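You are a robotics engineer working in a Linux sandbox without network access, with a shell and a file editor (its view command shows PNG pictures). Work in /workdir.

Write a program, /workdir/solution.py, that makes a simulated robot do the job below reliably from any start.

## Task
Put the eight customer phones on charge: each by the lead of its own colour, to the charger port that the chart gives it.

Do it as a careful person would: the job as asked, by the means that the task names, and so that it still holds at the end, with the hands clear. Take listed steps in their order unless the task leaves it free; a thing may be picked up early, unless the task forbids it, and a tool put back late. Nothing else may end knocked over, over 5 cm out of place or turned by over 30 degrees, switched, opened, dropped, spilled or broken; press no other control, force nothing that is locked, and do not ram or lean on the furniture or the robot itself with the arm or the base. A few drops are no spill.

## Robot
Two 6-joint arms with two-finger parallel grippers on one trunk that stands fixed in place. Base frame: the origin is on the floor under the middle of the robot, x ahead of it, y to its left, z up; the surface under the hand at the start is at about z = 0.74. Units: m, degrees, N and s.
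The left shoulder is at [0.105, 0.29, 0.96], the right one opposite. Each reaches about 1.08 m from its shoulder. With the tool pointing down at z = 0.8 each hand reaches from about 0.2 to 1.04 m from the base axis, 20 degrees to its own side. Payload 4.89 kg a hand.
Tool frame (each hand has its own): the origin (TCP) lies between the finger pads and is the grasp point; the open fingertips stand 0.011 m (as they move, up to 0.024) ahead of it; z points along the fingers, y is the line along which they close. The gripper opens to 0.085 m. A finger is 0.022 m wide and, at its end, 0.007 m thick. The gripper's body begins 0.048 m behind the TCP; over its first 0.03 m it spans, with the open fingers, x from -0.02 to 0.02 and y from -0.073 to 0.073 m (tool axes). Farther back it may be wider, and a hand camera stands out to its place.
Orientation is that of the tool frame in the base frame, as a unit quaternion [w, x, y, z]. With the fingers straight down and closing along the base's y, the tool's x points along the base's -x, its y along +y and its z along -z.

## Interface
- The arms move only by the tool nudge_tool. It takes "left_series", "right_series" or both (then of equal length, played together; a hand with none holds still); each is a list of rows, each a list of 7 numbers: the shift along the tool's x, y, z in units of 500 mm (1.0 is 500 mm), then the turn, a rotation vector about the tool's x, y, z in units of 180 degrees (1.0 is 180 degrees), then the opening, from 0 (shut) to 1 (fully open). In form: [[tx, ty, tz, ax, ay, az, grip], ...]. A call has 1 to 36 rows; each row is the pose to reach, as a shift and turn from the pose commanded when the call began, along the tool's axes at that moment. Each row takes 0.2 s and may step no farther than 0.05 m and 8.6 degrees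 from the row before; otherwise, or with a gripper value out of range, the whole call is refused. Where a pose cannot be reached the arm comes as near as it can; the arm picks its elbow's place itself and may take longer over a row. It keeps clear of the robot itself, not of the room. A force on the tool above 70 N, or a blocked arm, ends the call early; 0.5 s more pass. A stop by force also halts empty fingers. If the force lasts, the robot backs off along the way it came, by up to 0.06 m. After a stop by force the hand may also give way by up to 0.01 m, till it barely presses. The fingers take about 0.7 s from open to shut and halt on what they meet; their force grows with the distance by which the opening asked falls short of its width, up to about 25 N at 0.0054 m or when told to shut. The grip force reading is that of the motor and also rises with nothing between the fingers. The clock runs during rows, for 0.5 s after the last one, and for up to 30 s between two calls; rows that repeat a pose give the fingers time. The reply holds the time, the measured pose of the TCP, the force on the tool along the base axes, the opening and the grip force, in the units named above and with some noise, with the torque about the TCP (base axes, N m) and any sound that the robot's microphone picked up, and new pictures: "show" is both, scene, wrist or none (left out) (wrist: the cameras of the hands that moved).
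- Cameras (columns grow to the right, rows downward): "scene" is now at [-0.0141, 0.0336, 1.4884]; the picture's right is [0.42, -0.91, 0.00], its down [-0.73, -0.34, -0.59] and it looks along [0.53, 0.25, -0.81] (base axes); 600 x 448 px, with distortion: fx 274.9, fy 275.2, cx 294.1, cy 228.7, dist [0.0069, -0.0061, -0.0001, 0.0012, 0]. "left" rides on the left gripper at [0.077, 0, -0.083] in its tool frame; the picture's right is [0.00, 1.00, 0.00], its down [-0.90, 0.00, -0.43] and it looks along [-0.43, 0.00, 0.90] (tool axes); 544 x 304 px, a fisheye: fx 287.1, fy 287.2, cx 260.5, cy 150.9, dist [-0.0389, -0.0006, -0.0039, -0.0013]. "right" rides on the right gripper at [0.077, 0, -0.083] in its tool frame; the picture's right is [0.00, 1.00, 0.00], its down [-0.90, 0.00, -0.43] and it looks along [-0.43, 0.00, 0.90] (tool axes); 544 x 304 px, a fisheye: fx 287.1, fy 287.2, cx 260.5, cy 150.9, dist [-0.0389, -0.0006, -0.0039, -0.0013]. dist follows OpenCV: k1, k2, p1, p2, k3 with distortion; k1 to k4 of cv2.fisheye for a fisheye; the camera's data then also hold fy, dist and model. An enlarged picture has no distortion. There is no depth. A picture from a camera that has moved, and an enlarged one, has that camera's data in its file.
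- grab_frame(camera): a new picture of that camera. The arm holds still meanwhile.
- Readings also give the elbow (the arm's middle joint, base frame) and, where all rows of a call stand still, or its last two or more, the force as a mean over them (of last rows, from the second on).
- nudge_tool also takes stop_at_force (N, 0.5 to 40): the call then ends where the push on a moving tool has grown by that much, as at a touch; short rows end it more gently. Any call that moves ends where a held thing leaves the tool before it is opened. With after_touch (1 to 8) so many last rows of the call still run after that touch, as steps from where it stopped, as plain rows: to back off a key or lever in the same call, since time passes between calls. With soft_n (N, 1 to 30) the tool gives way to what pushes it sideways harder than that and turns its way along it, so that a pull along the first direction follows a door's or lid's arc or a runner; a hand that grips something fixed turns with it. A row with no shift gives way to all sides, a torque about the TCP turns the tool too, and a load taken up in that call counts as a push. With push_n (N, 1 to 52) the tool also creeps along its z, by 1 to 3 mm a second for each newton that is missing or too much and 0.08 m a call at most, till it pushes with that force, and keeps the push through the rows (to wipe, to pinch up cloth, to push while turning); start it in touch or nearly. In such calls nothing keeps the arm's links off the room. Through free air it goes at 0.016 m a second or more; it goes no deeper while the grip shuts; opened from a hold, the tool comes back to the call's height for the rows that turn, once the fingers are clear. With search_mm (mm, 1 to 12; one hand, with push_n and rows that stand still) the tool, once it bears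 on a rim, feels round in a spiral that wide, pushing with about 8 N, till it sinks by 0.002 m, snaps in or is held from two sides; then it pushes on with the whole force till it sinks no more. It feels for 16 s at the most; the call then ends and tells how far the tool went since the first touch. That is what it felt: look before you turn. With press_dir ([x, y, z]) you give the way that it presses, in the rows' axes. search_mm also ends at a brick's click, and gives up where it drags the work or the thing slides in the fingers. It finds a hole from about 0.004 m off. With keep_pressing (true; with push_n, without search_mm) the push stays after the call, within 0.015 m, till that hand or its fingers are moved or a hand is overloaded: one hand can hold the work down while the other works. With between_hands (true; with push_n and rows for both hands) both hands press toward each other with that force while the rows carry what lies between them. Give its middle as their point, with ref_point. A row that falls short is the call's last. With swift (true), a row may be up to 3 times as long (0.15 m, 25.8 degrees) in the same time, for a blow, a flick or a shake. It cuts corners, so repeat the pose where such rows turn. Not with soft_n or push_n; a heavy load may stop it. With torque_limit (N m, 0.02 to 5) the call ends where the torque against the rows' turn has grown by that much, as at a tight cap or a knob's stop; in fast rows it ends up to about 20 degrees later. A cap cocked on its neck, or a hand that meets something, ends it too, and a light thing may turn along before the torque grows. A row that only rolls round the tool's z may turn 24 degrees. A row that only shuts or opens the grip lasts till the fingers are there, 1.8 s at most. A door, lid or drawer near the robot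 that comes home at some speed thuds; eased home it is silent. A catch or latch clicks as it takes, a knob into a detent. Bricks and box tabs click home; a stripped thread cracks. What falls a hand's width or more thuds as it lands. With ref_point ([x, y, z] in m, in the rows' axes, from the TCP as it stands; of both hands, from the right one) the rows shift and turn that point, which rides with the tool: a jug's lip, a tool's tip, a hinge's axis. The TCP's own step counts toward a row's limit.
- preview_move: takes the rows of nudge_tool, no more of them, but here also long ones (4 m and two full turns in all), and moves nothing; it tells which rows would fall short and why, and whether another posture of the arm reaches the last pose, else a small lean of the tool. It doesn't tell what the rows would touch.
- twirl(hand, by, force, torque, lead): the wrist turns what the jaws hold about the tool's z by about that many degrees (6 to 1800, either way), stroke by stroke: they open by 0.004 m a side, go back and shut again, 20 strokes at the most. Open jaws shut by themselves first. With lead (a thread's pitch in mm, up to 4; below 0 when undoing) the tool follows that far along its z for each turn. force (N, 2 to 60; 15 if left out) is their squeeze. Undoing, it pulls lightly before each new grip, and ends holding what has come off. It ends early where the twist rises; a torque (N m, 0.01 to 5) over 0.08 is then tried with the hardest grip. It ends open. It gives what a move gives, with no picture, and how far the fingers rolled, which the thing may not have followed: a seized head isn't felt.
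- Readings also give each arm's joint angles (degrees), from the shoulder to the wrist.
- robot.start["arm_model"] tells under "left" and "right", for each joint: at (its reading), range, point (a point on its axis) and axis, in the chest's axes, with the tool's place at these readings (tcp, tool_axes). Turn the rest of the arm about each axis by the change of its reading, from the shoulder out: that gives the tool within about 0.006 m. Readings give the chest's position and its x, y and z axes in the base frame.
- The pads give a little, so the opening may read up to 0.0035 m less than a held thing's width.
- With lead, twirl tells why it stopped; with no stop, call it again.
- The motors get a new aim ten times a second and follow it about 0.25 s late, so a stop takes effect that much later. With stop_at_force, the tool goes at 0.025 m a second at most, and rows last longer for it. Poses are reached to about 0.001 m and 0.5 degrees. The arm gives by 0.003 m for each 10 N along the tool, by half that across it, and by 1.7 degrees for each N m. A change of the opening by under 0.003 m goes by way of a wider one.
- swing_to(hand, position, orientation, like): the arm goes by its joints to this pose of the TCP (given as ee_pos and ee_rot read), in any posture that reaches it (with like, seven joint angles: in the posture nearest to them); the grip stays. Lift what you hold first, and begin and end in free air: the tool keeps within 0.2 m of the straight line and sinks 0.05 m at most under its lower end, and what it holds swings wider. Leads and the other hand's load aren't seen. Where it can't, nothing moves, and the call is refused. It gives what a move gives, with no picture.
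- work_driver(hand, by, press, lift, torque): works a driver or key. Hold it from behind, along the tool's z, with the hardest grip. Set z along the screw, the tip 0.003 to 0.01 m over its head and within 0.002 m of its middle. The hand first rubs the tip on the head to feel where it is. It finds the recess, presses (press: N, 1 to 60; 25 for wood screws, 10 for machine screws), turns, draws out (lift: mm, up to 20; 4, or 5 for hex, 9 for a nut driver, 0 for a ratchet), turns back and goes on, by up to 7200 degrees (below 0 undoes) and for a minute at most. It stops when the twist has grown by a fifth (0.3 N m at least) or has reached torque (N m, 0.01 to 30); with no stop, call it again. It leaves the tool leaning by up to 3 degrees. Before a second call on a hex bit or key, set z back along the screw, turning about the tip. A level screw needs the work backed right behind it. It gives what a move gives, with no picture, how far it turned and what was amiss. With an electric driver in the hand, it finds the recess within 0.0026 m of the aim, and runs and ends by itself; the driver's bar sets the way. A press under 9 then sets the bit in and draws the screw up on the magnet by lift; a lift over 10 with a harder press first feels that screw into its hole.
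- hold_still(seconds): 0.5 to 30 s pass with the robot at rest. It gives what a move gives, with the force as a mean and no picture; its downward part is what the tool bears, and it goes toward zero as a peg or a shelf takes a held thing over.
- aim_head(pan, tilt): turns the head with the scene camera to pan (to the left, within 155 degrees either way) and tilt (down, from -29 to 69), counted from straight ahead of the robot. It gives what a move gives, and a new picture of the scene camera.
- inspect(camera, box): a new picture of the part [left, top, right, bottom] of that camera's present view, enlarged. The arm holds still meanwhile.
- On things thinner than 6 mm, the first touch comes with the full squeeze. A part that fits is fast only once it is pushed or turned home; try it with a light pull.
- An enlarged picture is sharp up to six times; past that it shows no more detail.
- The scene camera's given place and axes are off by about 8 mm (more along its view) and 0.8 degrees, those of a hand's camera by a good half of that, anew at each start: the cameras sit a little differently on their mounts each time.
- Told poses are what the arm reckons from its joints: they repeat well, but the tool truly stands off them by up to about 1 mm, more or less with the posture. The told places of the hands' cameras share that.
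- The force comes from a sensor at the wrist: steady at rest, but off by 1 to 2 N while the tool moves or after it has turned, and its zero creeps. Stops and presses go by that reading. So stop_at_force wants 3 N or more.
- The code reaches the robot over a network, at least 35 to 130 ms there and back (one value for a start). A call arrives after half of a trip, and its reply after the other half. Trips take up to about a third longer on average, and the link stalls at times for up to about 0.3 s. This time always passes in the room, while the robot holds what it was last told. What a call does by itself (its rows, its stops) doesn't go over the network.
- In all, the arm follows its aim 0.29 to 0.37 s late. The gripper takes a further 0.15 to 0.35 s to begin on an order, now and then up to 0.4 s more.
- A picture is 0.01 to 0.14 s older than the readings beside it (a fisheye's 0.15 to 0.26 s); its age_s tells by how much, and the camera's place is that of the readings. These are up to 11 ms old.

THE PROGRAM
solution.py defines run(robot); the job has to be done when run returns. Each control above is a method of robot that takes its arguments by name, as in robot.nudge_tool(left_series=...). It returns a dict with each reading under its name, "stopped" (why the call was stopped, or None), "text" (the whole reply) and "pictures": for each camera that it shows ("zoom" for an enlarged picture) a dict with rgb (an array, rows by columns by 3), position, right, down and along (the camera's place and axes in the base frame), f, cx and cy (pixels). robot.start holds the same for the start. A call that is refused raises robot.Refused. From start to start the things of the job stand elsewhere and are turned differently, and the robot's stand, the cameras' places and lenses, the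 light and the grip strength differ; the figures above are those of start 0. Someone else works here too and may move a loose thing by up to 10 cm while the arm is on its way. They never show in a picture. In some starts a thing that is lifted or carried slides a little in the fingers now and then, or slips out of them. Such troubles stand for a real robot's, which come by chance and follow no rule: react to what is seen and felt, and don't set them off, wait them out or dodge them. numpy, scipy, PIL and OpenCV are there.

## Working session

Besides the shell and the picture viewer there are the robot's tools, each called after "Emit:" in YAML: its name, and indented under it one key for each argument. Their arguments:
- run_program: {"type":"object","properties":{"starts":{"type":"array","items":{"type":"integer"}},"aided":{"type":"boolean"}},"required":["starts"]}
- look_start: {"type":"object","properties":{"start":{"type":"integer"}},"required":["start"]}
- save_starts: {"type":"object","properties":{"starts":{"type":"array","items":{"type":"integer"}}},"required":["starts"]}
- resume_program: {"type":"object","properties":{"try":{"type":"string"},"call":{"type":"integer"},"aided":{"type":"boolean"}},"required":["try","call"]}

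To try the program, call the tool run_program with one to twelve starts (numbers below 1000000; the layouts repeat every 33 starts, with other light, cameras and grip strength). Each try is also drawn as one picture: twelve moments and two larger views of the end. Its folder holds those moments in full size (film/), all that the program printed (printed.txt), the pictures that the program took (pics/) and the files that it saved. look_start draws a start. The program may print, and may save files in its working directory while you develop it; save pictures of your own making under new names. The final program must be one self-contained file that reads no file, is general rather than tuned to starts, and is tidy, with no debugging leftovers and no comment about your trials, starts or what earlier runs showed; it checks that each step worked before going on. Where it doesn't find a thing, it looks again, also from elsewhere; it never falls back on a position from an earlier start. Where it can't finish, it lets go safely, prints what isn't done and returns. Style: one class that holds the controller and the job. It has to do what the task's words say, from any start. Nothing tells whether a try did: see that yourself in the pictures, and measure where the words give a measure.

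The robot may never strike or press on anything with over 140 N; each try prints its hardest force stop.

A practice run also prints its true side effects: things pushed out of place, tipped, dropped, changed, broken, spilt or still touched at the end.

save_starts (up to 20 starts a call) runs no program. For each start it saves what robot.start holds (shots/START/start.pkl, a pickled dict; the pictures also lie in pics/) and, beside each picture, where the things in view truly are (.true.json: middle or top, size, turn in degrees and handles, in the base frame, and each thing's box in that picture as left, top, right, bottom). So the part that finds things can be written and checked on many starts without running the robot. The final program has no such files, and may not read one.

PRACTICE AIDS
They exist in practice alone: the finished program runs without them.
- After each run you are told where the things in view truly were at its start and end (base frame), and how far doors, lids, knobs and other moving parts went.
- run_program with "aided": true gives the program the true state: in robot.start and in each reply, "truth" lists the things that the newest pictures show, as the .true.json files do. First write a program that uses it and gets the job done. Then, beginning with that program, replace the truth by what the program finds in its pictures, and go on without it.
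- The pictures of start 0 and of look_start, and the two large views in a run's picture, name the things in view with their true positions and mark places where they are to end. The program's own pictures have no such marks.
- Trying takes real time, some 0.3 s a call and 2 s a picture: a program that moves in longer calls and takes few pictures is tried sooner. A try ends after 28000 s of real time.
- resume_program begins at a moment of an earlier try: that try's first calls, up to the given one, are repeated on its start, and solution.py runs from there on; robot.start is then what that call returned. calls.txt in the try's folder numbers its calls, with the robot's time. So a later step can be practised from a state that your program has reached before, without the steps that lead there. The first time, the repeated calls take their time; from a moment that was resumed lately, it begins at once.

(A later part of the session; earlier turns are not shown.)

```bash
cd /workdir; grep -n "    def \|^def \|^class " src/e_main.py; cat tmp/t6.py; cat tmp/lg4.sh; cat tmp/lg3.sh
```

```text
1:class PhoneCharger:
4:    def __init__(self, robot):
20:    def call(self, control, **arguments):
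26:    def told(self, hand):
30:    def tool(self, hand=None):
34:    def joints(self, hand, frames):
37:    def width(self):
40:    def force(self):
43:    def arm_touches(self):
46:    def play(self, frames, opening=None, **options):
66:    def glide(self, *goals, step=0.03, opening=None, **options):
77:    def set_fingers(self, opening):
80:    def phones(self):
85:    def seated_plugs(self):
95:    def loops(self, sway=0):
101:    def room(self, hand, frames, opening, shy=False, sag=0.0):
139:    def effort(self, hand, frames, start=None):
145:    def leg(self, start, goal):
154:    def route(self, start, stops, goal, opening):
200:    def travel(self, goal, ways=None, opening=None, step=0.047, ranked=False):
232:    def park(self):
237:    def use(self, hand):
245:    def look(self, point, radius, camera=None):
259:    def look_at_desk(self, point, radius):
270:    def viewpoint(self, hand, point, sights, distance, field, then=None):
288:    def sights(self, least, most, bearing=(-180, 180)):
293:    def survey(self, spot, slants=((0, 8), (0, 20), (0, 35))):
310:    def clutter(self, points, label, surveys=None):
324:    def find_station(self):
335:    def aim_head(self, pan, tilt):
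339:    def fingertips(self):
349:    def calibrate(self):
387:    def read_colours(self, points, radius):
400:    def read_job(self):
416:    def sightings_of(self, end, views, least=0.72):
432:    def search(self, end):
455:    def look_past_glare(self, end, view):
463:    def approach(self, end, held):
469:    def seat_costs(self, hand, end, held, width):
479:    def choose_grip(self, end, plug, views=(), swivels=(0, 15, 30, 40, 50, 60)):
508:    def line_up(self, end, plug):
543:    def line_up_on_any(self, sightings):
546:    def line_up_on_cable(self, end, view, trace):
563:    def rider_on(self, end, view, before):
577:    def find_grip(self, end):
604:    def holding(self):
609:    def close_on(self, grip):
615:    def pick(self, grip):
630:    def over_socket(self):
636:    def lean(self, start, way):
640:    def draw_out(self):
650:    def unplug(self, end):
671:    def carry(self, stops, goal):
692:    def overpass(self, end):
699:    def lying_places(self, count=2500):
737:    def outcomes(self, plug):
751:    def lay_out(self):
780:    def release(self, gap, away):
785:    def withdraw(self):
796:    def landing(self, end):
808:    def check_hold(self):
836:    def best_seat(self):
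846:    def sticks(self):
859:    def push_home(self, seat):
869:        def depth():
872:        def snapped():
875:        def press(*way, force):
879:        def press_on():
907:    def press_flush(self, seat):
915:    def clear_socket(self, seat, before):
928:    def insert(self):
956:    def check_plugs(self):
981:    def connect(self, pair):
1012:    def connect_all(self):
1020:    def recover(self):
1035:    def prepare(self):
1049:    def done(self):
1052:    def run(self):
1071:def run(robot):
exec(open('tmp/env.py').read())
# python tmp/t6.py cols size RUN:n,n ...   plain views
ims=[]; S=int(sys.argv[2])
for a in sys.argv[3:]:
    d,ns=a.split(':')
    for n in map(int,ns.split(',')):
        v=LV(d,n); im=cv2.resize(v.rgb[...,::-1].astype(np.uint8),(S,S),interpolation=cv2.INTER_CUBIC); cv2.putText(im,d[9:]+':%d'%n,(3,14),0,.5,(0,255,0),1); ims.append(im)
mont(ims,'tmp/a.png',int(sys.argv[1]),1)
# one lead, very compact: sh tmp/lg4.sh RUN colour
sh /workdir/tmp/lg2.sh $1 | awk -v c="$2" '/=====/{on=($0 ~ c); if(on&&seen++&&!ENVIRON["ALL"])on=0} on' | grep -v -e ' miss v' -e ' socket v' | sed -E 's/ (crowd 0.00|flaw 0.0|sw 0)//g; s/ cost [0-9.]+//; s/GRIP /G /; s/survey/sv/g; s/hold (v[0-9]+) \([^)]*\) [0-9.]+ ([0-9.]+) n[0-9]+/h\1 \2/; s/PUSH (.)[a-z]+ calls ([0-9]+) \(([^ ]+)[^)]*\)/\1\2(\3)/; s/ ; landing [0-9]+//; s/skew /k/; s/ o [0-9]+//; s/ 0\. ?\]/]/g; s/0\././g'
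sh /workdir/tmp/lg.sh $1 | awk -v a=$2 -v b=$3 '{n=substr($1,2)+0; if(n>=a&&n<=b)print}' | sed -E 's/^\[([0-9]+) ([0-9]+) [0-9]+\]/\1 \2/'
```

```bash
cd /workdir; cat src/e_main.py
```

```text
class PhoneCharger:
    """The robot's controller and the job. Poses are in the station's frame unless named told."""

    def __init__(self, robot):
        self.robot, self.reading = robot, robot.start
        self.lenses = dict(robot.start["pictures"])
        self.random = np.random.default_rng(0)
        self.table = colour_table()
        self.aim = {hand: self.told(hand) for hand in HANDS}
        self.opening = dict.fromkeys(HANDS, FULL_OPENING)
        self.mount = {camera: np.eye(4) for camera in (*HANDS, "scene")}
        self.station = dict(self.mount)
        self.hand, self.calibrated, self.held = "left", [], None
        self.ends, self.surveys, self.riders, self.pops = [], [], set(), 0
        self.attempt, self.failed = np.eye(4), []
        self.troubles = RuntimeError, ValueError, cv2.error, robot.Refused

    # ------------------------------------------------------------ moving

    def call(self, control, **arguments):
        """Uses a control of the robot, and listens for plugs that come out."""
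        reply = getattr(self.robot, control)(**arguments)
        self.pops += "pop" in re.findall(r"\w+", reply["text"])
        return reply

    def told(self, hand):
        w, x, y, z = self.reading[hand + "_ee_rot"]
        return pose(self.reading[hand + "_ee_pos"], Rotation.from_quat([x, y, z, w]).as_matrix())

    def tool(self, hand=None):
        hand = hand or self.hand
        return np.linalg.inv(self.station[hand]) @ self.told(hand)

    def joints(self, hand, frames):
        return inverse(hand, self.station[hand] @ frames)

    def width(self):
        return self.reading[self.hand + "_gripper_width"]

    def force(self):
        return np.array(self.reading[self.hand + "_wrist_force"])

    def arm_touches(self):
        return "leant on" in self.reading["text"]

    def play(self, frames, opening=None, **options):
        """Takes the working hand through these poses, one a row. Tells why, if it stops early."""
        hand = self.hand
        if opening is not None:
            self.opening[hand] = opening
        frames = self.station[hand] @ np.array(frames)
        for part in np.array_split(frames, -(-len(frames) // 36)):
            steps = np.linalg.inv(self.aim[hand]) @ part
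            rows = np.c_[steps[:, :3, 3] / 0.5,
                         Rotation.from_matrix(steps[:, :3, :3]).as_rotvec() / np.pi,
                         np.full(len(part), self.opening[hand] / FULL_OPENING)]
            self.reading = self.call("nudge_tool", **{hand + "_series": rows.tolist()}, **options)
            told = self.told(hand)
            distance, angle = apart(part[-1], told)
            followed = distance < 0.8 * MM and angle < 0.6 or "stop_at_force" in options
            self.aim[hand] = part[-1] if followed and not self.reading["stopped"] else told
            if self.reading["stopped"]:
                return self.reading["stopped"]
        return None

    def glide(self, *goals, step=0.03, opening=None, **options):
        """A short move along straight lines."""
        frames = [np.linalg.inv(self.station[self.hand]) @ self.aim[self.hand]]
        for goal in goals:
            distance, angle = apart(frames[-1], goal)
            count = int(np.ceil(max(distance / step, angle / 6, 1)))
            share, start = np.arange(1, count + 1)[:, None] / count, frames[-1]
            turn = Rotation.from_matrix(start[:3, :3].T @ goal[:3, :3]).as_rotvec()
            frames += list(start @ twist(share * np.append(into(start, goal[:3, 3]), turn)))
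        return self.play(frames[1:], opening, **options)

    def set_fingers(self, opening):
        self.play([np.linalg.inv(self.station[self.hand]) @ self.aim[self.hand]], opening)

    def phones(self):
        kinds = [COLOURS[end.colour] for end in self.ends if end.name == "phone"]
        return [box_at(slot, kind.half, 0.006, 0, kind.height)
                for slot, kind in zip(SLOTS, kinds or [COLOURS["blue"]] * 8)]

    def seated_plugs(self):
        """Boxes round the seated plugs and round the stiff first stretches of their cables."""
        boxes = []
        for end in (end for end in self.ends if end.seated):
            shape, stiff = end.shape, SLEEVE.length + (0.005 if end.name == "phone" else 0.012)
            halves = abs(end.seats[0, :2, 1:3]) @ [shape.width, shape.thick] / 2
            boxes += [box_at(end.socket, *halves, 0, shape.length),
                      box_at(end.socket, SLEEVE.narrow, SLEEVE.narrow, 0, shape.length + stiff)]
        return boxes

    def loops(self, sway=0):
        """The box, if any, in which the cables of finished leads arch."""
        across = [either.socket[1] for end in self.ends if end.seated and end.name == "phone"
                  for either in (end, end.other)]
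        return [np.add((-0.01, 0.12, min(across), max(across), 0, 0.215), sway)] if across else []

    def room(self, hand, frames, opening, shy=False, sag=0.0):
        """For tool poses: the room to spare (negative: it collides), and how deep in the loops.

        A shy hand keeps its fingers and camera out of the loops altogether. Each degree past a
        joint's limit counts as 2 mm. The wrist needs room to sag where the hand is to press.
        """
        joints = self.joints(hand, frames)
        excess = np.degrees(np.maximum(JOINT_LOW - joints, joints - JOINT_HIGH).max(-1))
        within = excess < 10
        room, tangle = np.full(within.shape, -1.0), np.zeros(within.shape)
        if not within.any():
            return room, tangle
        station, balls, other = self.station[hand], tool_balls(opening), HANDS[hand == "left"]
        tool = carried(frames[within], balls[:, :3])
        arm, arm_radii = arm_balls(hand, joints[within])
        arm = into(station, arm)
        moving = np.concatenate([tool[:, 20:], arm[:, :18]], 1)
        radii = np.append(balls[20:, 3] + 2 * MM, arm_radii[:18] + 0.01)
        rest = self.told(other) if hand == self.hand else pose(PARKED[other], FINGERS_DOWN)
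        others, other_radii = arm_balls(other, inverse(other, rest))
        others = into(station, np.vstack([others, out_of(rest, balls[20:, :3])]))
        below = [DESK, *FURNITURE, *self.phones(), *self.seated_plugs()]
        boxes, hooks = below + WALLS, balls[:, 2] > -0.12
        room[within] = np.min([
            (box_distance(tool[:, hooks], shy * self.loops()) - balls[hooks, 3]).min(1),
            np.where(excess[within] > 0, -2 * MM * excess[within], 1),
            (box_distance(tool[:, :20], boxes[1:]) - balls[:20, 3]).min(1),
            tool[:, :20, 2].min(1), (box_distance(moving, boxes) - radii).min(1),
            (box_distance(arm[:, 28:] - sag * UP, below) - arm_radii[28:] - 0.01).min(1),
            (box_distance(out_of(station, moving), TRUNK) - radii).min(1),
            ball_distance(moving, radii + 0.02, others, np.append(other_radii, balls[20:, 3])),
            ball_distance(moving[:, :-10], radii[:-10], arm[:, 18:28], arm_radii[18:28]),
            ball_distance(tool, balls[:, 3] + 0.01, arm[:, 8:15], arm_radii[8:15])], 0)
        for chance, sway in SWAYS:
            depths = balls[:, 3] - box_distance(tool, self.loops(sway))
            tangle[within] += chance * np.maximum(depths, 0).max(1)
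        return room, tangle

    def effort(self, hand, frames, start=None):
        """How far the joints are from the start, in radians."""
        start = self.tool(hand) if start is None else start
        return np.nan_to_num(np.linalg.norm(
            self.joints(hand, frames) - self.joints(hand, start), axis=-1), nan=99)

    def leg(self, start, goal):
        """Poses along a straight line, turning as they would if the joints ran evenly."""
        ends = self.joints(self.hand, np.array([start, goal]))
        swing = np.linalg.norm(ends[1] - ends[0])
        count = int(max(apart(start, goal)[0] / 0.011, swing / 0.03)) + 2
        turns = self.station[self.hand][:3, :3].T @ forward(
            self.hand, np.linspace(*ends, count))[:, :3, :3]
        return pose(np.linspace(start[:3, 3], goal[:3, 3], count), turns)[1:]

    def route(self, start, stops, goal, opening):
        """The cost and poses of a free way by these places; the tool leans there as it must."""
        hand, places = self.hand, [start[:3, 3]]
        for stop in (*stops, goal[:3, 3]):
            pieces = int(np.linalg.norm(stop - places[-1]) / 0.15) + 1 if stops else 1
            places += list(np.linspace(places[-1], stop, pieces + 1)[1:])
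        direct = self.leg(start, goal)[:, :3, :3]
        bearing, lean = grid(range(0, 360, 45), (20, 40, 65)).T
        leans = np.vstack([[np.eye(3)], turned(bearing, lean) @ turned(-bearing)])
        stages = direct[np.linspace(0, len(direct) - 1, 6).astype(int)]
        turns = (leans[:, None] @ stages).reshape(-1, 3, 3)
        layers = [start[None], *(pose(place, turns) for place in places[1:-1]), goal[None]]
        joints = [np.nan_to_num(self.joints(hand, layer)) for layer in layers]
        tolls = []
        for k in range(1, len(layers)):
            room, tangle = self.room(hand, layers[k], opening)
            barred = (room < 0) & (k < len(layers) - 1)
            tolls.append(np.where(barred, np.inf, 150 * np.maximum(0.03 - room, 0) + 100 * tangle)
                         + ((joints[k - 1][:, None] - joints[k]) ** 2).sum(-1)
                         / (np.linalg.norm(places[k] - places[k - 1]) + 0.1))
        least = np.full(len(tolls), -MM)
        least[-1] += np.clip(self.room(hand, goal[None], opening)[0][0], -3 * MM, 0)
        least[0] = min(least[0], self.room(hand, start[None], opening)[0][0] - MM)
        for _ in range(8):
            total, before = np.zeros(1), []
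            for toll in tolls:
                before.append((total[:, None] + toll).argmin(0))
                total = (total[:, None] + toll).min(0)
            if np.isinf(total[0]):
                break
            picks = [0]
            for links in reversed(before):
                picks.insert(0, links[picks[0]])
            legs = [self.leg(layers[k][picks[k]], layers[k + 1][picks[k + 1]])
                    for k in range(len(tolls))]
            rooms = [self.room(hand, leg, opening) for leg in legs]
            blocked = [k for k, (room, _) in enumerate(rooms) if room.min() < least[k]]
            if not blocked:
                room, tangle = np.hstack(rooms)
                return len(room) + 300 * (np.maximum(0.012 - room, 0) + tangle).sum(), legs
            for k in blocked:
                near = [np.linalg.norm(joints[j] - joints[j][picks[j]], axis=1) < 0.45
                        for j in (k, k + 1)]
                tolls[k][np.ix_(*near)] = np.inf
        return np.inf, None

    def travel(self, goal, ways=None, opening=None, step=0.047, ranked=False):
        """Moves the working hand by the best of the given ways, or else over what is in its way.

        Of ranked ways it takes the first that is free.
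        """
        start = self.tool()
        if ways is None:
            ways = [[]] + [[np.append(frame[:2, 3], height) for frame in (start, goal)
                            if frame[2, 3] < height] for height in (0.12, 0.3, 0.42)]
            middle = (start[:3, 3] + goal[:3, 3]) / 2
            detours = self.random.normal(middle, 0.07, (3, 3))
            ways += [[stop] for stop in (middle, start[:3, 3], *detours)]
        wide = opening or self.width()
        cost, legs = np.inf, None
        for stops in ways:
            if legs is None or not ranked and cost > 1.5 * len(self.leg(start, goal)) + 15:
                cost, legs = min((cost, legs), self.route(start, stops, goal, wide),
                                 key=lambda option: option[0])
        if legs is None:
            raise RuntimeError("no free way for the arm")
        rows, last = [start], start
        for leg in legs:
            for frame in leg:
                distance, angle = apart(rows[-1], frame)
                if distance > step or angle > 7.8:
                    rows.append(last)
                last = frame
            rows.append(last)
        stopped = self.play(rows[1:] + 3 * [goal], opening)
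        if stopped or apart(self.tool(), goal)[0] > 0.012:
            raise RuntimeError(f"the arm did not arrive ({stopped or 'it fell short'})")

    def park(self):
        rest = np.linalg.inv(self.station[self.hand]) @ pose(PARKED[self.hand], FINGERS_DOWN)
        if apart(self.tool(), rest)[0] > 0.02:
            self.travel(rest)

    def use(self, hand):
        """Makes this the working hand, with the other one parked."""
        if hand != self.hand:
            self.park()
            self.hand = hand

    # ------------------------------------------------------------ looking

    def look(self, point, radius, camera=None):
        """An enlarged picture round a point. A hand's camera is placed by its tool's reading."""
        camera = camera or self.hand
        lens, station, mount = self.lenses[camera], self.station[camera], self.mount[camera]
        eye = self.told(camera) @ HAND_CAMERA if camera in HANDS else view_of(lens).told
        ray = into(eye @ mount, out_of(station, point))
        size = np.array(lens["rgb"].shape[1::-1])
        half = int(np.clip(lens["f"] * np.arctan(radius / np.linalg.norm(ray)), 45, size[1] / 2))
        corner = np.clip(lens_pixel(lens, ray), half, size - half).astype(int) - half
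        box = np.append(corner, corner + 2 * half).tolist()
        view = view_of(self.call("inspect", camera=camera, box=box)["pictures"]["zoom"])
        view.told, view.frame = eye, np.linalg.inv(station) @ eye @ mount
        return view

    def look_at_desk(self, point, radius):
        """A picture in which the leads' colours are labelled."""
        view = self.look(point, radius)
        solids = [box_corners(box) for box in FURNITURE + self.phones() + self.seated_plugs()]
        solids += [out_of(self.tool(), grid([-0.012, 0.012], [side * self.width() / 2, side * (
            self.width() / 2 + 0.009)], [-0.04, finger_reach(self.width())])) for side in (-1, 1)]
        view.hidden = hidden_pixels(view, solids) | beyond_desk(view)
        view.colours = label_colours(view, self.table)
        view.labels = view.colours * ~view.hidden
        return view

    def viewpoint(self, hand, point, sights, distance, field, then=None):
        """The cost and tool pose of the handiest view of a point along one of these lines."""
        count = 4000
        yaw, bearing = self.random.uniform(-180, 180, (2, count))
        rots = (turned(bearing, 65 * self.random.random(count)) @ turned(yaw) @ FINGERS_DOWN)
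        for k, near in enumerate((self.tool(hand), self.tool(hand) if then is None else then)):
            rots[k::6] = near[:3, :3] @ Rotation.from_rotvec(
                self.random.normal(0, 0.12, rots[k::6, 0].shape)).as_matrix()
        sights = sights[self.random.integers(len(sights), size=count)]
        rays = (sights[:, None] @ rots)[:, 0]
< truncated lines 280-756 >
...rip.tool @ grip.held)[:3, 3] - end.other.socket))
        options = []
        for cost, plug, tool in self.lying_places()[::15 if tied else 3][:40]:
            after = [self.choose_grip(wanted, lying, swivels=[0]) for lying in self.outcomes(plug)]
            later = np.mean([next_grip.cost if next_grip else 20 for next_grip in after])
            options.append((cost + later, plug, tool))
            if len(options) > 10 and min(option[0] for option in options) < cost + 2.5:
                break
        if not options:
            raise RuntimeError("there is no room to lay it out")
        _, plug, tool = min(options, key=lambda option: option[0])
        if tied:
            end.bearings.append(bearing_of(plug[:3, 3] - end.other.socket))
        near, stops = (plug + 2 * self.outcomes(plug)[0])[:3, 3] / 3, [tool[:3, 3] + 0.03 * UP]
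        x, y, z = self.tool()[:3, 3]
        if not tied:
            stops.insert(0, stops[0] + 0.3 * UP - 0.27 * plug[:3, 0])
        elif x > 0 and (z > 0.1 or abs(y) < 0.15):
            stops = [np.array([x, y, 0.24]), *self.overpass(end)[::-1], *stops]
        self.carry(stops, shifted(tool, 0.01 * UP))
        self.glide(tool, step=0.005)
        self.release(0.014, hovering(tool))
        wanted.near, wanted.laid = near, plug if end.name == "charger" else None

    def release(self, gap, away):
        self.set_fingers(self.held.width + gap)
        self.held = None
        self.glide(away, step=0.02)

    def withdraw(self):
        """Backs the open hand away wrist first, so that no cable stays hooked over it."""
        swings = twist(self.random.normal(0, 0.35, (400, 6)) * np.repeat([0, 1], 3))
        frames = self.tool() @ swings @ pose([0, 0, -0.08])
        room, tangle = self.room(self.hand, frames, self.width())
        costs = self.effort(self.hand, frames) + 30 * tangle + tightness(room - 0.01)
        with suppress(*self.troubles):
            self.travel(frames[costs.argmin()], [[]] if np.isfinite(costs.min()) else [])

    # ------------------------------------------------------------ plugging in

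    def landing(self, end):
        """The way from the port to a bare place where the loose end can be taken up again."""
        options, tied = [], Record(**{**vars(end.other), "other": Record(seated=True)})
        around = grid(np.linspace(-0.06, 0.05, 8), np.linspace(-0.04, 0.04, 5), [0])
        for bearing in range(140, 231, 10):
            plug = pose(end.socket * [1, 1, 0] + 5 * MM * UP, turned(bearing)) @ pose([0.2, 0, 0])
            spots = out_of(plug, around)
            grip = self.choose_grip(tied, plug, swivels=[0])
            options.append((10 * self.clutter(spots, end.label).mean() + abs(bearing - 190) / 40
                            + (grip.cost if grip else 20) / 3, bearing))
        return turned(min(options)[1])[:, 0]

    def check_hold(self):
        """Measures again how the plug sits in the fingers."""
        if not self.holding():
            raise RuntimeError("it slipped out of the fingers")
        tool, grip, shape = self.tool(), self.held, self.held.end.shape
        grip.held = squeezed(shape, grip.held, self.width())
        guess = tool @ grip.held
        view = self.look(out_of(guess, [-shape.length / 2, 0, 0]), 0.028)
        view.pads = Record(tool=tool, gap=self.width())
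        rolled = shape.width > shape.thick and abs(grip.held[1, 2]) > 0.07
        across = 1 - 0.6 * abs(grip.held[1, 1:3])
        spread = np.r_[1.5 * MM, 0.5 * MM * across, 0.12 if rolled else 0.04, 0.04 * across[::-1]]
        axes = [3, 0, 1, 2, 4, 5] if rolled else [0, 1, 2, 4, 5]
        steps = np.diag([2.5 * MM, 2 * MM, 2 * MM, 0.2, 0.09, 0.09])[axes]
        changes = [0 * spread]
        changes += [way * step for far in (1, 2) for step in steps for way in (far, -far)]
        best = 0.0
        for k, change in enumerate(changes):
            plug, share = fit_plug([view], shape, about_middle(guess, shape, change), spread)
            share -= 0.04 * change.any()
            if share > max(best, 0.7):
                grip.held = np.linalg.inv(tool) @ plug
            best = max(best, share)
            if best > 0.85 and k >= 2 * rolled:
                break
        if best < 0.6:
            raise RuntimeError("it has shifted in the fingers")

    def best_seat(self):
        """The handiest way round for the held plug, and the tool's pose over the socket."""
        grip, end = self.held, self.held.end
        before, home = self.approach(end, grip.held)
        costs = (self.seat_costs(self.hand, end, grip.held, grip.width)
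                 + 0.4 * self.effort(self.hand, home))
        if np.isinf(costs.min()) or into(grip.held, finger_corners(self.width()))[:, 0].max() > MM:
            raise RuntimeError("it has shifted in the fingers")
        return end.seats[costs.argmin()], before[costs.argmin()]

    def sticks(self):
        """Lifts the held plug off the socket, unless the phone comes along: then it goes back.

        A lifted phone is felt by its slot, which stops the plug on both sides.
        """
        pressed, over = self.tool(), self.over_socket()
        self.glide(over, step=0.004)
        if self.held.end.name == "phone" and self.lean(over, -LEFT) and self.lean(over, LEFT):
            self.glide(over, pressed, step=0.0016, stop_at_force=8)
            return True
        self.glide(over, shifted(over, 0.012 * UP), step=0.004)
        return False

    def push_home(self, seat):
        """Feels for the socket with the held plug, pushes it in and tells whether it is home.

        A phone rocks with a tip that is dragged across it, so that way it is tapped first.
        A plug that has gone in only partly is gripped higher up and pushed again.
        """
        end, held = self.held.end, self.held.held
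        tip, home = end.shape.tip[-1, 0], seat @ np.linalg.inv(held)
        above = shifted(home, (tip + 2.5 * MM) * UP)

        def depth():
            return tip + seat[2, 3] - (self.tool() @ held)[2, 3]

        def snapped():
            return "snap" in self.reading["text"] and depth() > MM

        def press(*way, force):
            self.glide(*way, shifted(way[-1], -(tip + 0.01) * UP), step=0.0016, stop_at_force=force)
            return snapped()

        def press_on():
            entered = depth() > (1 if end.name == "phone" else 2.5) * MM
            return entered and not self.arm_touches() and press(self.tool(), force=27)

        self.glide(shifted(home, (tip - depth()) * UP), above, above, step=0.015)
        aim = shifted(above, (above - self.tool())[:3, 3] * [0.8, 0.8, 0]
                      + 0.5 * MM * unit(home[:3, 2] * [1, 1, 0]))
        for across in (0, -1.8 * MM, 1.8 * MM) if end.name == "phone" else [0]:
            start = shifted(aim, across * LEFT)
            if press(self.over_socket(), start, start, force=18 if end.name == "phone" else 8):
                return True
            if not self.reading["stopped"] or self.arm_touches():
                break
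            if press_on():
                return True
        else:
            start = shifted(aim, -1.5 * MM * UP)
            self.glide(self.over_socket(), aim, start, step=0.004)
            self.play([start] * 3, push_n=18, search_mm=4, press_dir=(-home[2, :3]).tolist())
            if snapped() or press_on():
                return True
        if not self.sticks():
            return False
        self.set_fingers(self.width() + 4 * MM)
        self.glide(shifted(self.tool(), 4 * MM * UP))
        self.close_on(self.held)
        return press(self.tool(), force=27) or self.sticks()

    def press_flush(self, seat):
        """Presses a plug that has snapped in right down, if its body may still stand off."""
        gap = (self.tool() @ self.held.held - seat)[2, 3]
        if gap > 0.4 * MM and not self.arm_touches():
            beyond = shifted(self.tool(), -(gap + 0.012) * UP)
            self.glide(beyond, beyond, step=0.0016, stop_at_force=32)
            self.glide(self.tool())

    def clear_socket(self, seat, before):
        """Brushes cables off the socket with the plug's tip, then looks if a phone has moved."""
        end = self.held.end
        over = shifted(seat @ np.linalg.inv(self.held.held), (end.shape.tip[-1, 0] + 1.5 * MM) * UP)
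        strokes = shifted(over, [(0.016, 0, 0), (-0.016, 0, 0)])
        strokes = strokes[self.room(self.hand, strokes, self.width())[0] > -2 * MM]
        self.glide(over, *strokes, over, step=0.005, stop_at_force=8)
        self.glide(before, before, step=0.015)
        if end.name == "phone":
            place = spot_socket(self.look(end.socket, 0.025), end.socket, end.shape)
            if place is not None:
                end.seats[:, :3, 3] = place

    def insert(self):
        """Carries the held plug to its socket, plugs it in and lets go."""
        grip, end = self.held, self.held.end
        if end.other.seated:
            stops = self.overpass(end)
        else:
            outward, foot = self.landing(end), end.socket * [1, 1, 0]
            end.other.near = foot + 0.19 * outward
            stops = [foot + 0.28 * outward + 0.3 * UP, foot + 0.2 * outward + 0.165 * UP]
        self.carry(stops, self.best_seat()[1])
        for along in (0, 1.3 * MM, -1.3 * MM):
            if self.pops:
                raise RuntimeError("a plug was heard to come out")
            self.check_hold()
            seat, before = self.best_seat()
            if apart(before, self.tool())[1] > 20:
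                self.travel(before, [[]])
            if self.push_home(shifted(seat, [along, 0, 0])):
                self.press_flush(seat)
                end.seated, grip.tool = grip, self.tool()
                self.release(0.007, backed_off(grip.tool))
                self.withdraw()
                return
            self.clear_socket(seat, before)
        raise RuntimeError("its plug did not go into the socket")

    # ------------------------------------------------------------ the job

    def check_plugs(self):
        """Looks at the seated plugs from a few sides, and strikes off those that are not there."""
        for end in self.ends:
            end.seen = 0.0 if end.seated else 1.0
        views = 0
        for bearing in (35, -35, 55, -55, 20, -20):
            doubtful = [end for end in self.ends if end.seen < 0.75]
            if not doubtful or views > 2:
                break
            cost, frame = self.viewpoint(
                self.hand, np.mean([end.socket for end in doubtful], 0),
                self.sights(42, 58, (bearing - 8, bearing + 8)), 0.38, (0.1, 0.3))
            if np.isfinite(cost):
                self.travel(frame, opening=FULL_OPENING)
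                view, views = None, views + 1
                for end in doubtful:
                    if view is None or not in_picture(view, project(view, end.socket), 80):
                        view = self.look_at_desk(end.socket - [0, 0.04, 0], 0.13)
                    end.seen = max(end.seen, standing_share(view, end))
        for end in sorted(self.ends, key=lambda end: end.seen):
            if views > 1 and end.seen < (0.75 if self.pops > 0 else 0.1):
                print(f"The {end.colour} lead has come out of the {end.name}.")
                end.seated, end.near, self.pops = None, end.socket, self.pops - 1
        self.pops = 0

    def connect(self, pair):
        """Plugs one lead into the charger and then into its phone.

        A lead that hangs from its phone seldom reaches far enough for a good grip, and begins anew.
        """
        for _ in range(14):
            try:
                if self.pops:
                    self.check_plugs()
                end = next((end for end in pair if not end.seated), None)
                if end is None or self.reading["clock"] > PATIENCE:
                    return
                too_short = pair[1].seated and len(end.bearings) > 2
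                if not too_short and (grip := self.find_grip(end)):
                    self.pick(grip)
                elif end.other.seated:
                    self.unplug(end.other)
                else:
                    print(f"The {end.colour} lead was not found where it can be gripped.")
                    return
                if self.held.direct and self.held.end is end:
                    self.insert()
                else:
                    self.lay_out()
            except self.troubles as trouble:
                print(f"The {pair[0].colour} lead: {trouble}.")
                self.failed.append(self.attempt)
                for either in pair:
                    either.near = self.tool()[:3, 3]
                self.recover()

    def connect_all(self):
        """Works from left to right. A lead that comes out again is seen to before the next one."""
        pairs = [(end, end.other) for end in self.ends[::2]]
        for pair in pairs:
            finished = [ends for ends in pairs if all(end.seated for end in ends)]
            for ends in (pair, *finished):
                self.connect(ends)

    def recover(self):
        """Puts down what the fingers still hold and gets them clear."""
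        for _ in range(3):
            if self.held and self.width() > 0.8 * MM and self.tool()[2, 3] > 0.04:
                if not getattr(self.held.end, "seated", None):
                    with suppress(*self.troubles):
                        self.lay_out()
        with suppress(*self.troubles):
            if self.held:
                self.release(0.008, hovering(self.tool()))
            elif self.tool()[2, 3] < 0.1:
                self.glide(hovering(self.tool()))
            else:
                self.withdraw()

    def prepare(self):
        """Finds the station and reads the job. The left hand can do it alone if it must."""
        self.calibrated = []
        self.find_station()
        for self.hand in HANDS[::-1]:
            self.park()
        self.read_job()
        with suppress(*self.troubles):
            self.use("right")
            self.calibrate()
        self.use("left")
        self.calibrate()
        self.survey(SEARCH_SPOTS[2])

    def done(self):
        return self.ends and all(end.seated for end in self.ends) and not self.pops

    def run(self):
        for _ in range(6):
            try:
                if "left" not in self.calibrated:
                    self.prepare()
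                self.connect_all()
                self.check_plugs()
                self.park()
            except self.troubles as trouble:
                print(f"Trouble: {trouble}.")
                self.recover()
                continue
            if self.done():
                print("All eight phones are on charge.")
                return
        undone = [f"the {end.colour} lead to the {end.name}" for end in self.ends if not end.seated]
        print("Not done:", ", ".join(undone) or ("the last check" if self.ends else "all leads"))


def run(robot):
    PhoneCharger(robot).run()
```

```bash
cd /workdir; sed -n 1,110p src/a_geom.py; cat src/z_dev.py | head -100
```

```text
"""Puts eight phones on charge, each by its own lead, to the port that the chart names."""
import re
from contextlib import suppress
from itertools import product
from types import SimpleNamespace as Record

import cv2
import numpy as np
from scipy import ndimage
from scipy.optimize import least_squares, linear_sum_assignment
from scipy.spatial import cKDTree
from scipy.spatial.transform import Rotation

HANDS = ("left", "right")
LEFT, UP = np.eye(3)[1:]
MM = 0.001
PATIENCE = 9000  # seconds after which nothing new is begun

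# The charging station in its own frame: the origin is on the desk under the middle of the
# row of ports, x runs toward the rack, y to the left. Boxes are (x0, x1, y0, y1, z0, z1).
DESK_HEIGHT = 0.74
PORTS = np.array([[0.0, 0.105 - 0.030 * i, 0.062] for i in range(8)])
LAMPS = PORTS + [0.017, 0.0, -0.0004]
SLOTS = np.array([[0.110, 0.119 - 0.034 * i, 0.0] for i in range(8)])
CHARGER = (-0.026, 0.026, -0.128, 0.128, 0.0, 0.062)
RACK = (0.063, 0.157, -0.146, 0.146, 0.0, 0.050)
DESK = (-0.328, 0.47, -1.2, 0.388, -0.1, 0.0)
ICONS = np.array([[0.396 - 0.023 * i, y, 0.250 - 0.051 * i]
                  for y in (0.083, -0.119) for i in range(4)])
WALLS = [(-2.0, 2.0, 0.388, 2.0, -1.0, 2.0), (0.46, 2.0, -2.0, 2.0, -1.0, 2.0)]
CHART = [(0.284 + 0.45 * low, 0.47, -0.217, 0.217, low, high)
         for low, high in ((0.058, 0.09), (0.09, 0.13), (0.13, 0.2), (0.2, 0.4))]
FURNITURE = [
    CHARGER, RACK, *CHART,
    (-0.012, 0.012, -0.144, 0.144, 0.0, 0.008),  # the charger's lugs
    (0.307, 0.47, 0.162, 0.178, 0.0, 0.06),      # the chart's feet
    (0.307, 0.47, -0.178, -0.162, 0.0, 0.06),
    (-0.08, 0.47, -0.56, -0.42, 0.0, 0.11),      # someone else's work
    (-0.08, 0.47, -1.2, -0.55, 0.0, 0.36)]
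# How likely the arches of plugged cables are to sway so far out of their box.
SWAYS = ((0.8, (-0.01, 0.02, -0.005, 0.05, 0.0, 0.025)),
         (0.4, (-0.03, 0.08, -0.09, 0.09, 0.0, 0.025)))
SEARCH_SPOTS = np.array([[x, y, 0.0] for x, y in (
    (0.19, 0.21), (-0.09, 0.21), (-0.19, 0.0), (-0.08, -0.24), (0.19, -0.23), (0.25, 0.0),
    (-0.22, 0.24), (-0.22, -0.27))])

# Plugs in their own frame: the origin is the middle of the body's front face, x runs toward
# the metal tip, y along the wide side. The tip's sections are (x, width, thickness, rounding);
# the fingers stay behind the front face by the setback.
PLUGS = {
    "usb": Record(
        length=24 * MM, width=17 * MM, thick=9 * MM, round=3 * MM, setback=3 * MM,
        tip=MM * np.array([(0, 12, 4.5, 0.1), (7, 12, 4.5, 0.1), (8.95, 10.7, 2.6, 0.1)])),
    "flat": Record(
        length=21.85 * MM, width=13 * MM, thick=8.4 * MM, round=3 * MM, setback=1.8 * MM,
        tip=MM * np.array([(0, 8.3, 2.6, 1), (6.35, 8.3, 2.6, 1), (6.65, 7.7, 2, 0.7)])),
    "barrel": Record(
        length=22 * MM, width=10 * MM, thick=10 * MM, round=3.6 * MM, setback=1.8 * MM,
        tip=MM * np.array([(0, 5.5, 5.5, 2.75), (8.5, 5.5, 5.5, 2.75), (9, 4.5, 4.5, 2.25)])),
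}
SLEEVE = Record(length=9 * MM, wide=3.43 * MM, narrow=2.42 * MM)
CABLE = Record(length=22 * MM, width=3.6 * MM, thick=3.6 * MM, round=1.8 * MM, setback=0.0)

# For each colour: its look beside WOOD, its phone's plug, height and half width.
WOOD = (160, 122, 86)
COLOURS = {
    "red": Record(rgb=(205, 58, 52), plug="flat", height=0.1405, half=0.036),
    "blue": Record(rgb=(58, 100, 195), plug="flat", height=0.1445, half=0.036),
    "yellow": Record(rgb=(215, 180, 48), plug="barrel", height=0.1225, half=0.026),
    "green": Record(rgb=(55, 145, 72), plug="flat", height=0.1405, half=0.036),
    "white": Record(rgb=(225, 222, 220), plug="flat", height=0.1445, half=0.036),
    "orange": Record(rgb=(222, 118, 52), plug="barrel", height=0.1225, half=0.026),
    "purple": Record(rgb=(125, 70, 172), plug="flat", height=0.1405, half=0.036),
    "pink": Record(rgb=(232, 145, 180), plug="flat", height=0.1445, half=0.036),
}
ORANGE = list(COLOURS).index("orange") + 1
GLOSS_AND_SHADE = {"orange": ((212, 138, 91), (230, 156, 108), (185, 84, 18)),
                   "yellow": ((222, 204, 112), (235, 222, 140), (130, 88, 10)),
                   "pink": ((200, 173, 205), (195, 175, 225)), "purple": ((192, 154, 216),)}
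TINT_CELLS, TINT_STEP = 40, np.array([0.04, 0.04, 0.06])

# The right arm; the left one is its mirror image.
ARM_BASE = np.array([0.06, -0.42, 0.96])
UPPER_ARM, FOREARM, WRIST_SIDE, WRIST_AHEAD, TOOL_LENGTH = 0.425, 0.392, 0.134, 0.1, 0.2421
JOINT_LOW = np.radians([-165, -90, 9, -60, 18, -171])
JOINT_HIGH = np.radians([165, 108, 156, 268, 162, 171])
MIRROR = np.diag([1.0, -1.0, 1.0])
FINGERS_DOWN = np.diag([-1.0, 1.0, -1.0])
FULL_OPENING = 0.085
FINGER_TIP, FINGER_HALF, FINGER_THICK = 0.0232, 0.011, 0.0075
SLOPES = (30, 35, 42, 50, 58, 65, 72, 79, 85, 90, 96, 102, 108, 113, 118, 125, 135)
# Straight edges of a finger that its hand's camera sees, from the middle of the pad's end.
FINGER_EDGES = MM * np.array([
    [(10.1, 0.5, -1.6), (10.1, 6, -1.6)], [(-8, -0.1, -0.2), (8, -0.1, -0.2)],
    [(-11.4, 0.25, -3), (-11.4, 0.25, -12)], [(10.6, 1.85, -3), (10.6, 1.85, -14)],
    [(10.6, 6.9, -3), (10.6, 6.9, -14)]])
HAND_CAMERA = np.array([[0.0, -0.9027, -0.4303, 0.0769], [1.0, 0.0, 0.0, 0.0],
                        [0.0, -0.4303, 0.9027, -0.0832], [0.0, 0.0, 0.0, 1.0]])
TRUNK = [(-0.3, 0.15, -0.5, 0.5, 0.0, 0.81), (-0.3, 0.09, -0.1, 0.1, 0.0, 1.6)]
PARKED = {"left": (0.38, 0.38, 1.38), "right": (0.42, -0.36, 1.2)}


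# ---------------------------------------------------------------- geometry and kinematics

def unit(v):
    return v / np.linalg.norm(v, axis=-1, keepdims=True)


def bearing_of(v):
    return np.degrees(np.arctan2(v[1], v[0])) % 360


import pickle, time, functools, traceback, zlib
np.set_printoptions(suppress=True, linewidth=200)
SAVE = True; LIMIT = 1e9
def E(F): return '(%.1f %.1f %.1f | %.0f %.0f %.0f)' % (*F[:3, 3] * 1000, *(Rotation.from_matrix(F[:3, :3] @ turned(0, 0.001)).as_euler('ZYX', degrees=True)))
def D(A, B): G = np.linalg.inv(A) @ B; return '(%.1f %.1f %.1f | %.1f %.1f %.1f)' % (*G[:3, 3] * 1000, *np.degrees(Rotation.from_matrix(G[:3, :3]).as_rotvec()))
class Counted:
    def __init__(s, r): s.r, s.n = r, 0
    def __getattr__(s, k):
        a = getattr(s.r, k)
        if k in ('start', 'Refused'): return a
        def f(**kw): s.n += 1; return a(**kw)
        return f
class Dev(PhoneCharger):
    def __init__(s, robot):
        global JOB; JOB = s; s.t0 = time.time(); s.npic = 0; s.notes = []
        super().__init__(Counted(robot))
    def log(s, *a): print('[%d %.0f %.0f]' % (s.robot.n, s.reading['clock'], time.time() - s.t0), *a, flush=True, file=open('log.txt', 'a') if SAVE else None)
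    def play(s, frames, opening=None, **o):
        if s.reading['clock'] > LIMIT: raise TimeoutError
        r = super().play(frames, opening, **o)
        extra = [l for l in s.reading['text'].split('\n') if l and not l.startswith(('left_', 'right_', 'clock', 'chest', 'head p', 'left joints', 'right joints'))]
        s.log('  mv', s.hand[0], len(frames), E(s.tool() @ pose(rot=FINGERS_DOWN)), 'err', ((s.tool() - frames[-1])[:3, 3] * 1000).round(1), 'F', s.force(), 'w %.1f' % (s.width() * 1000), *(extra or [r or '']))
        return r
    def look(s, *a, **k):
        v = super().look(*a, **k); s.npic += 1; v.n = s.npic; v.tool = s.tool(); v.width = s.width(); s.keep(v); return v
    def look_at_desk(s, *a, **k):
        v = super().look_at_desk(*a, **k); s.keep(v); return v
    def keep(s, v):
        if SAVE: open('v%03d.pkz' % v.n, 'wb').write(zlib.compress(pickle.dumps(dict(vars(v), rgb=v.rgb.astype(np.uint8))), 1))
    def survey(s, *a, **k):
        v = super().survey(*a, **k); s.log('survey', a[0].round(2), v and v.n); return v
    def calibrate(s):
        super().calibrate(); s.log('calibrated', s.hand, D(np.eye(4), s.station[s.hand]), D(np.eye(4), s.mount[s.hand]))
    def note(s, k, end): s.notes.append('%s:%s' % (k, end.colour[:2] + end.name[:2]))
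    def told_grip(s, g): s.log('GRIP', g and '%s %s direct %d slope %d side %d width %.0f open %.0f crowd %.2f flaw %.1f skew %.0f sw %d cost %.1f' % (g.end.name, g.hand, g.direct, g.slope, g.side, g.width * 1000, g.opening * 1000, g.crowd, g.flaw, g.skew, g.swivel, g.cost)); return g
    def line_up(s, end, plug): s.log('line up', end.colour, end.name, E(plug)); return s.told_grip(super().line_up(end, plug))
    def line_up_on_cable(s, end, *a): s.note('CABLE', end); return s.told_grip(super().line_up_on_cable(end, *a))
    def connect(s, pair):
        s.log('=====', pair[0].colour); super().connect(pair); s.log('DONE' if pair[1].seated else 'FAILED', pair[0].colour); after_lead(s, pair)
    def lay_out(s): s.log('lay out'); s.held.end.name == 'charger' or s.note('lay', s.held.end); return super().lay_out()
    def rider_on(s, *a):
        r = super().rider_on(*a)
        if r: s.log('RIDER', r.colour); s.note('RIDER', r)
        return r
    def sticks(s):
        r = super().sticks()
        if r: s.log('STICKS'); s.note('STICKS', s.held.end)
        return r
    def unplug(s, end): s.log('UNPLUG'); s.note('UNPLUG', end); return super().unplug(end)
    def landing(s, end): r = super().landing(end); s.log('landing %.0f' % (np.degrees(np.arctan2(r[1], r[0])) % 360)); return r
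    def push_home(s, seat):
        n = s.robot.n; r = super().push_home(seat); s.log('PUSH', r, 'calls', s.robot.n - n, D(seat, s.tool() @ s.held.held))
        if not r: s.note('MISS', s.held.end)
        return r
    def press_flush(s, seat):
        n = s.robot.n; a = D(seat, s.tool() @ s.held.held); super().press_flush(seat)
        if s.robot.n > n: s.log('FLUSH', s.held.end.colour, s.held.end.name, a, D(seat, s.tool() @ s.held.held))
    def check_hold(s):
        old = s.held.held; FITS.clear()
        try: super().check_hold()
        finally:
            if FITS: s.log('hold v%d' % s.npic, D(old, s.held.held), '%.2f %.2f n%d' % (FITS[0], max(FITS), len(FITS))); mark([s.npic], s.held.end.shape, s.tool() @ s.held.held)
    def check_plugs(s):
        s.log('CHECK pops', s.pops); super().check_plugs(); s.log('seen', *['%.2f' % e.seen for e in s.ends], 'v%d' % s.npic)
    def clear_socket(s, *a):
        v = s.look(s.held.end.socket, 0.035); s.log('miss v%d' % v.n); super().clear_socket(*a)
    def recover(s): m = traceback.format_exc().split('\n')[-2]; s.log('TROUBLE', m if 'RuntimeError' in m else traceback.format_exc()); s.notes.append('T:' + '_'.join(m.split()[1:5])); return super().recover()
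    def release(s, *a): s.held.end.name == 'phone' and not s.held.end.seated and s.log('RELEASE', E(s.tool() @ s.held.held)); return super().release(*a)
def after_lead(job, pair): pass
FITS = []; MARKS = []
def mark(ns, shape, F):
    MARKS.append((ns, vars(shape), F))
    if SAVE: pickle.dump(MARKS, open('marks.pkl', 'wb'))
def spy(name, show):
    f = globals()[name]
    def g(*a, **k): r = f(*a, **k); show(r, *a); return r
    globals()[name] = g
spy('fit_plug', lambda r, *a: FITS.append(r[1]))
spy('measure_plug', lambda r, vs, l, sh, *a: (JOB.log('measured', [v.n for v in vs], E(r[0]), '%.2f' % r[1]), mark([v.n for v in vs], sh, r[0])))
spy('spot_plugs', lambda r, v, l, sh, *a: r and JOB.log(' spotted v%d w%.0f' % (v.n, sh.width * 1000), *['%.2f%s' % (q, E(F)) for q, F in r]))
spy('spot_socket', lambda r, v, p, *a: JOB.log('socket v%d' % v.n, None if r is None else ((r - p) * 1000).round(1)))
spy('adjust', lambda r, si, *a: JOB.log(' adjust', [len(x[1]) for x in si], '%.2f' % r[2], D(np.eye(4), r[0]), D(np.eye(4), r[1])))
spy('name_colours', lambda r, *a: JOB.log('colours', *r[0], '%.2f' % r[1]))
def run(robot):
    job = Dev(robot)
    try: main(job)
    except Exception: job.log(traceback.format_exc()); job.notes.append('CRASH')
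    m = ('END seated', sum(bool(e.seated) for e in job.ends), 'pics', job.npic, 'real %.0f' % (time.time() - job.t0), *job.notes); job.log(*m); SAVE and print(*m)
def main(job): job.run()
```

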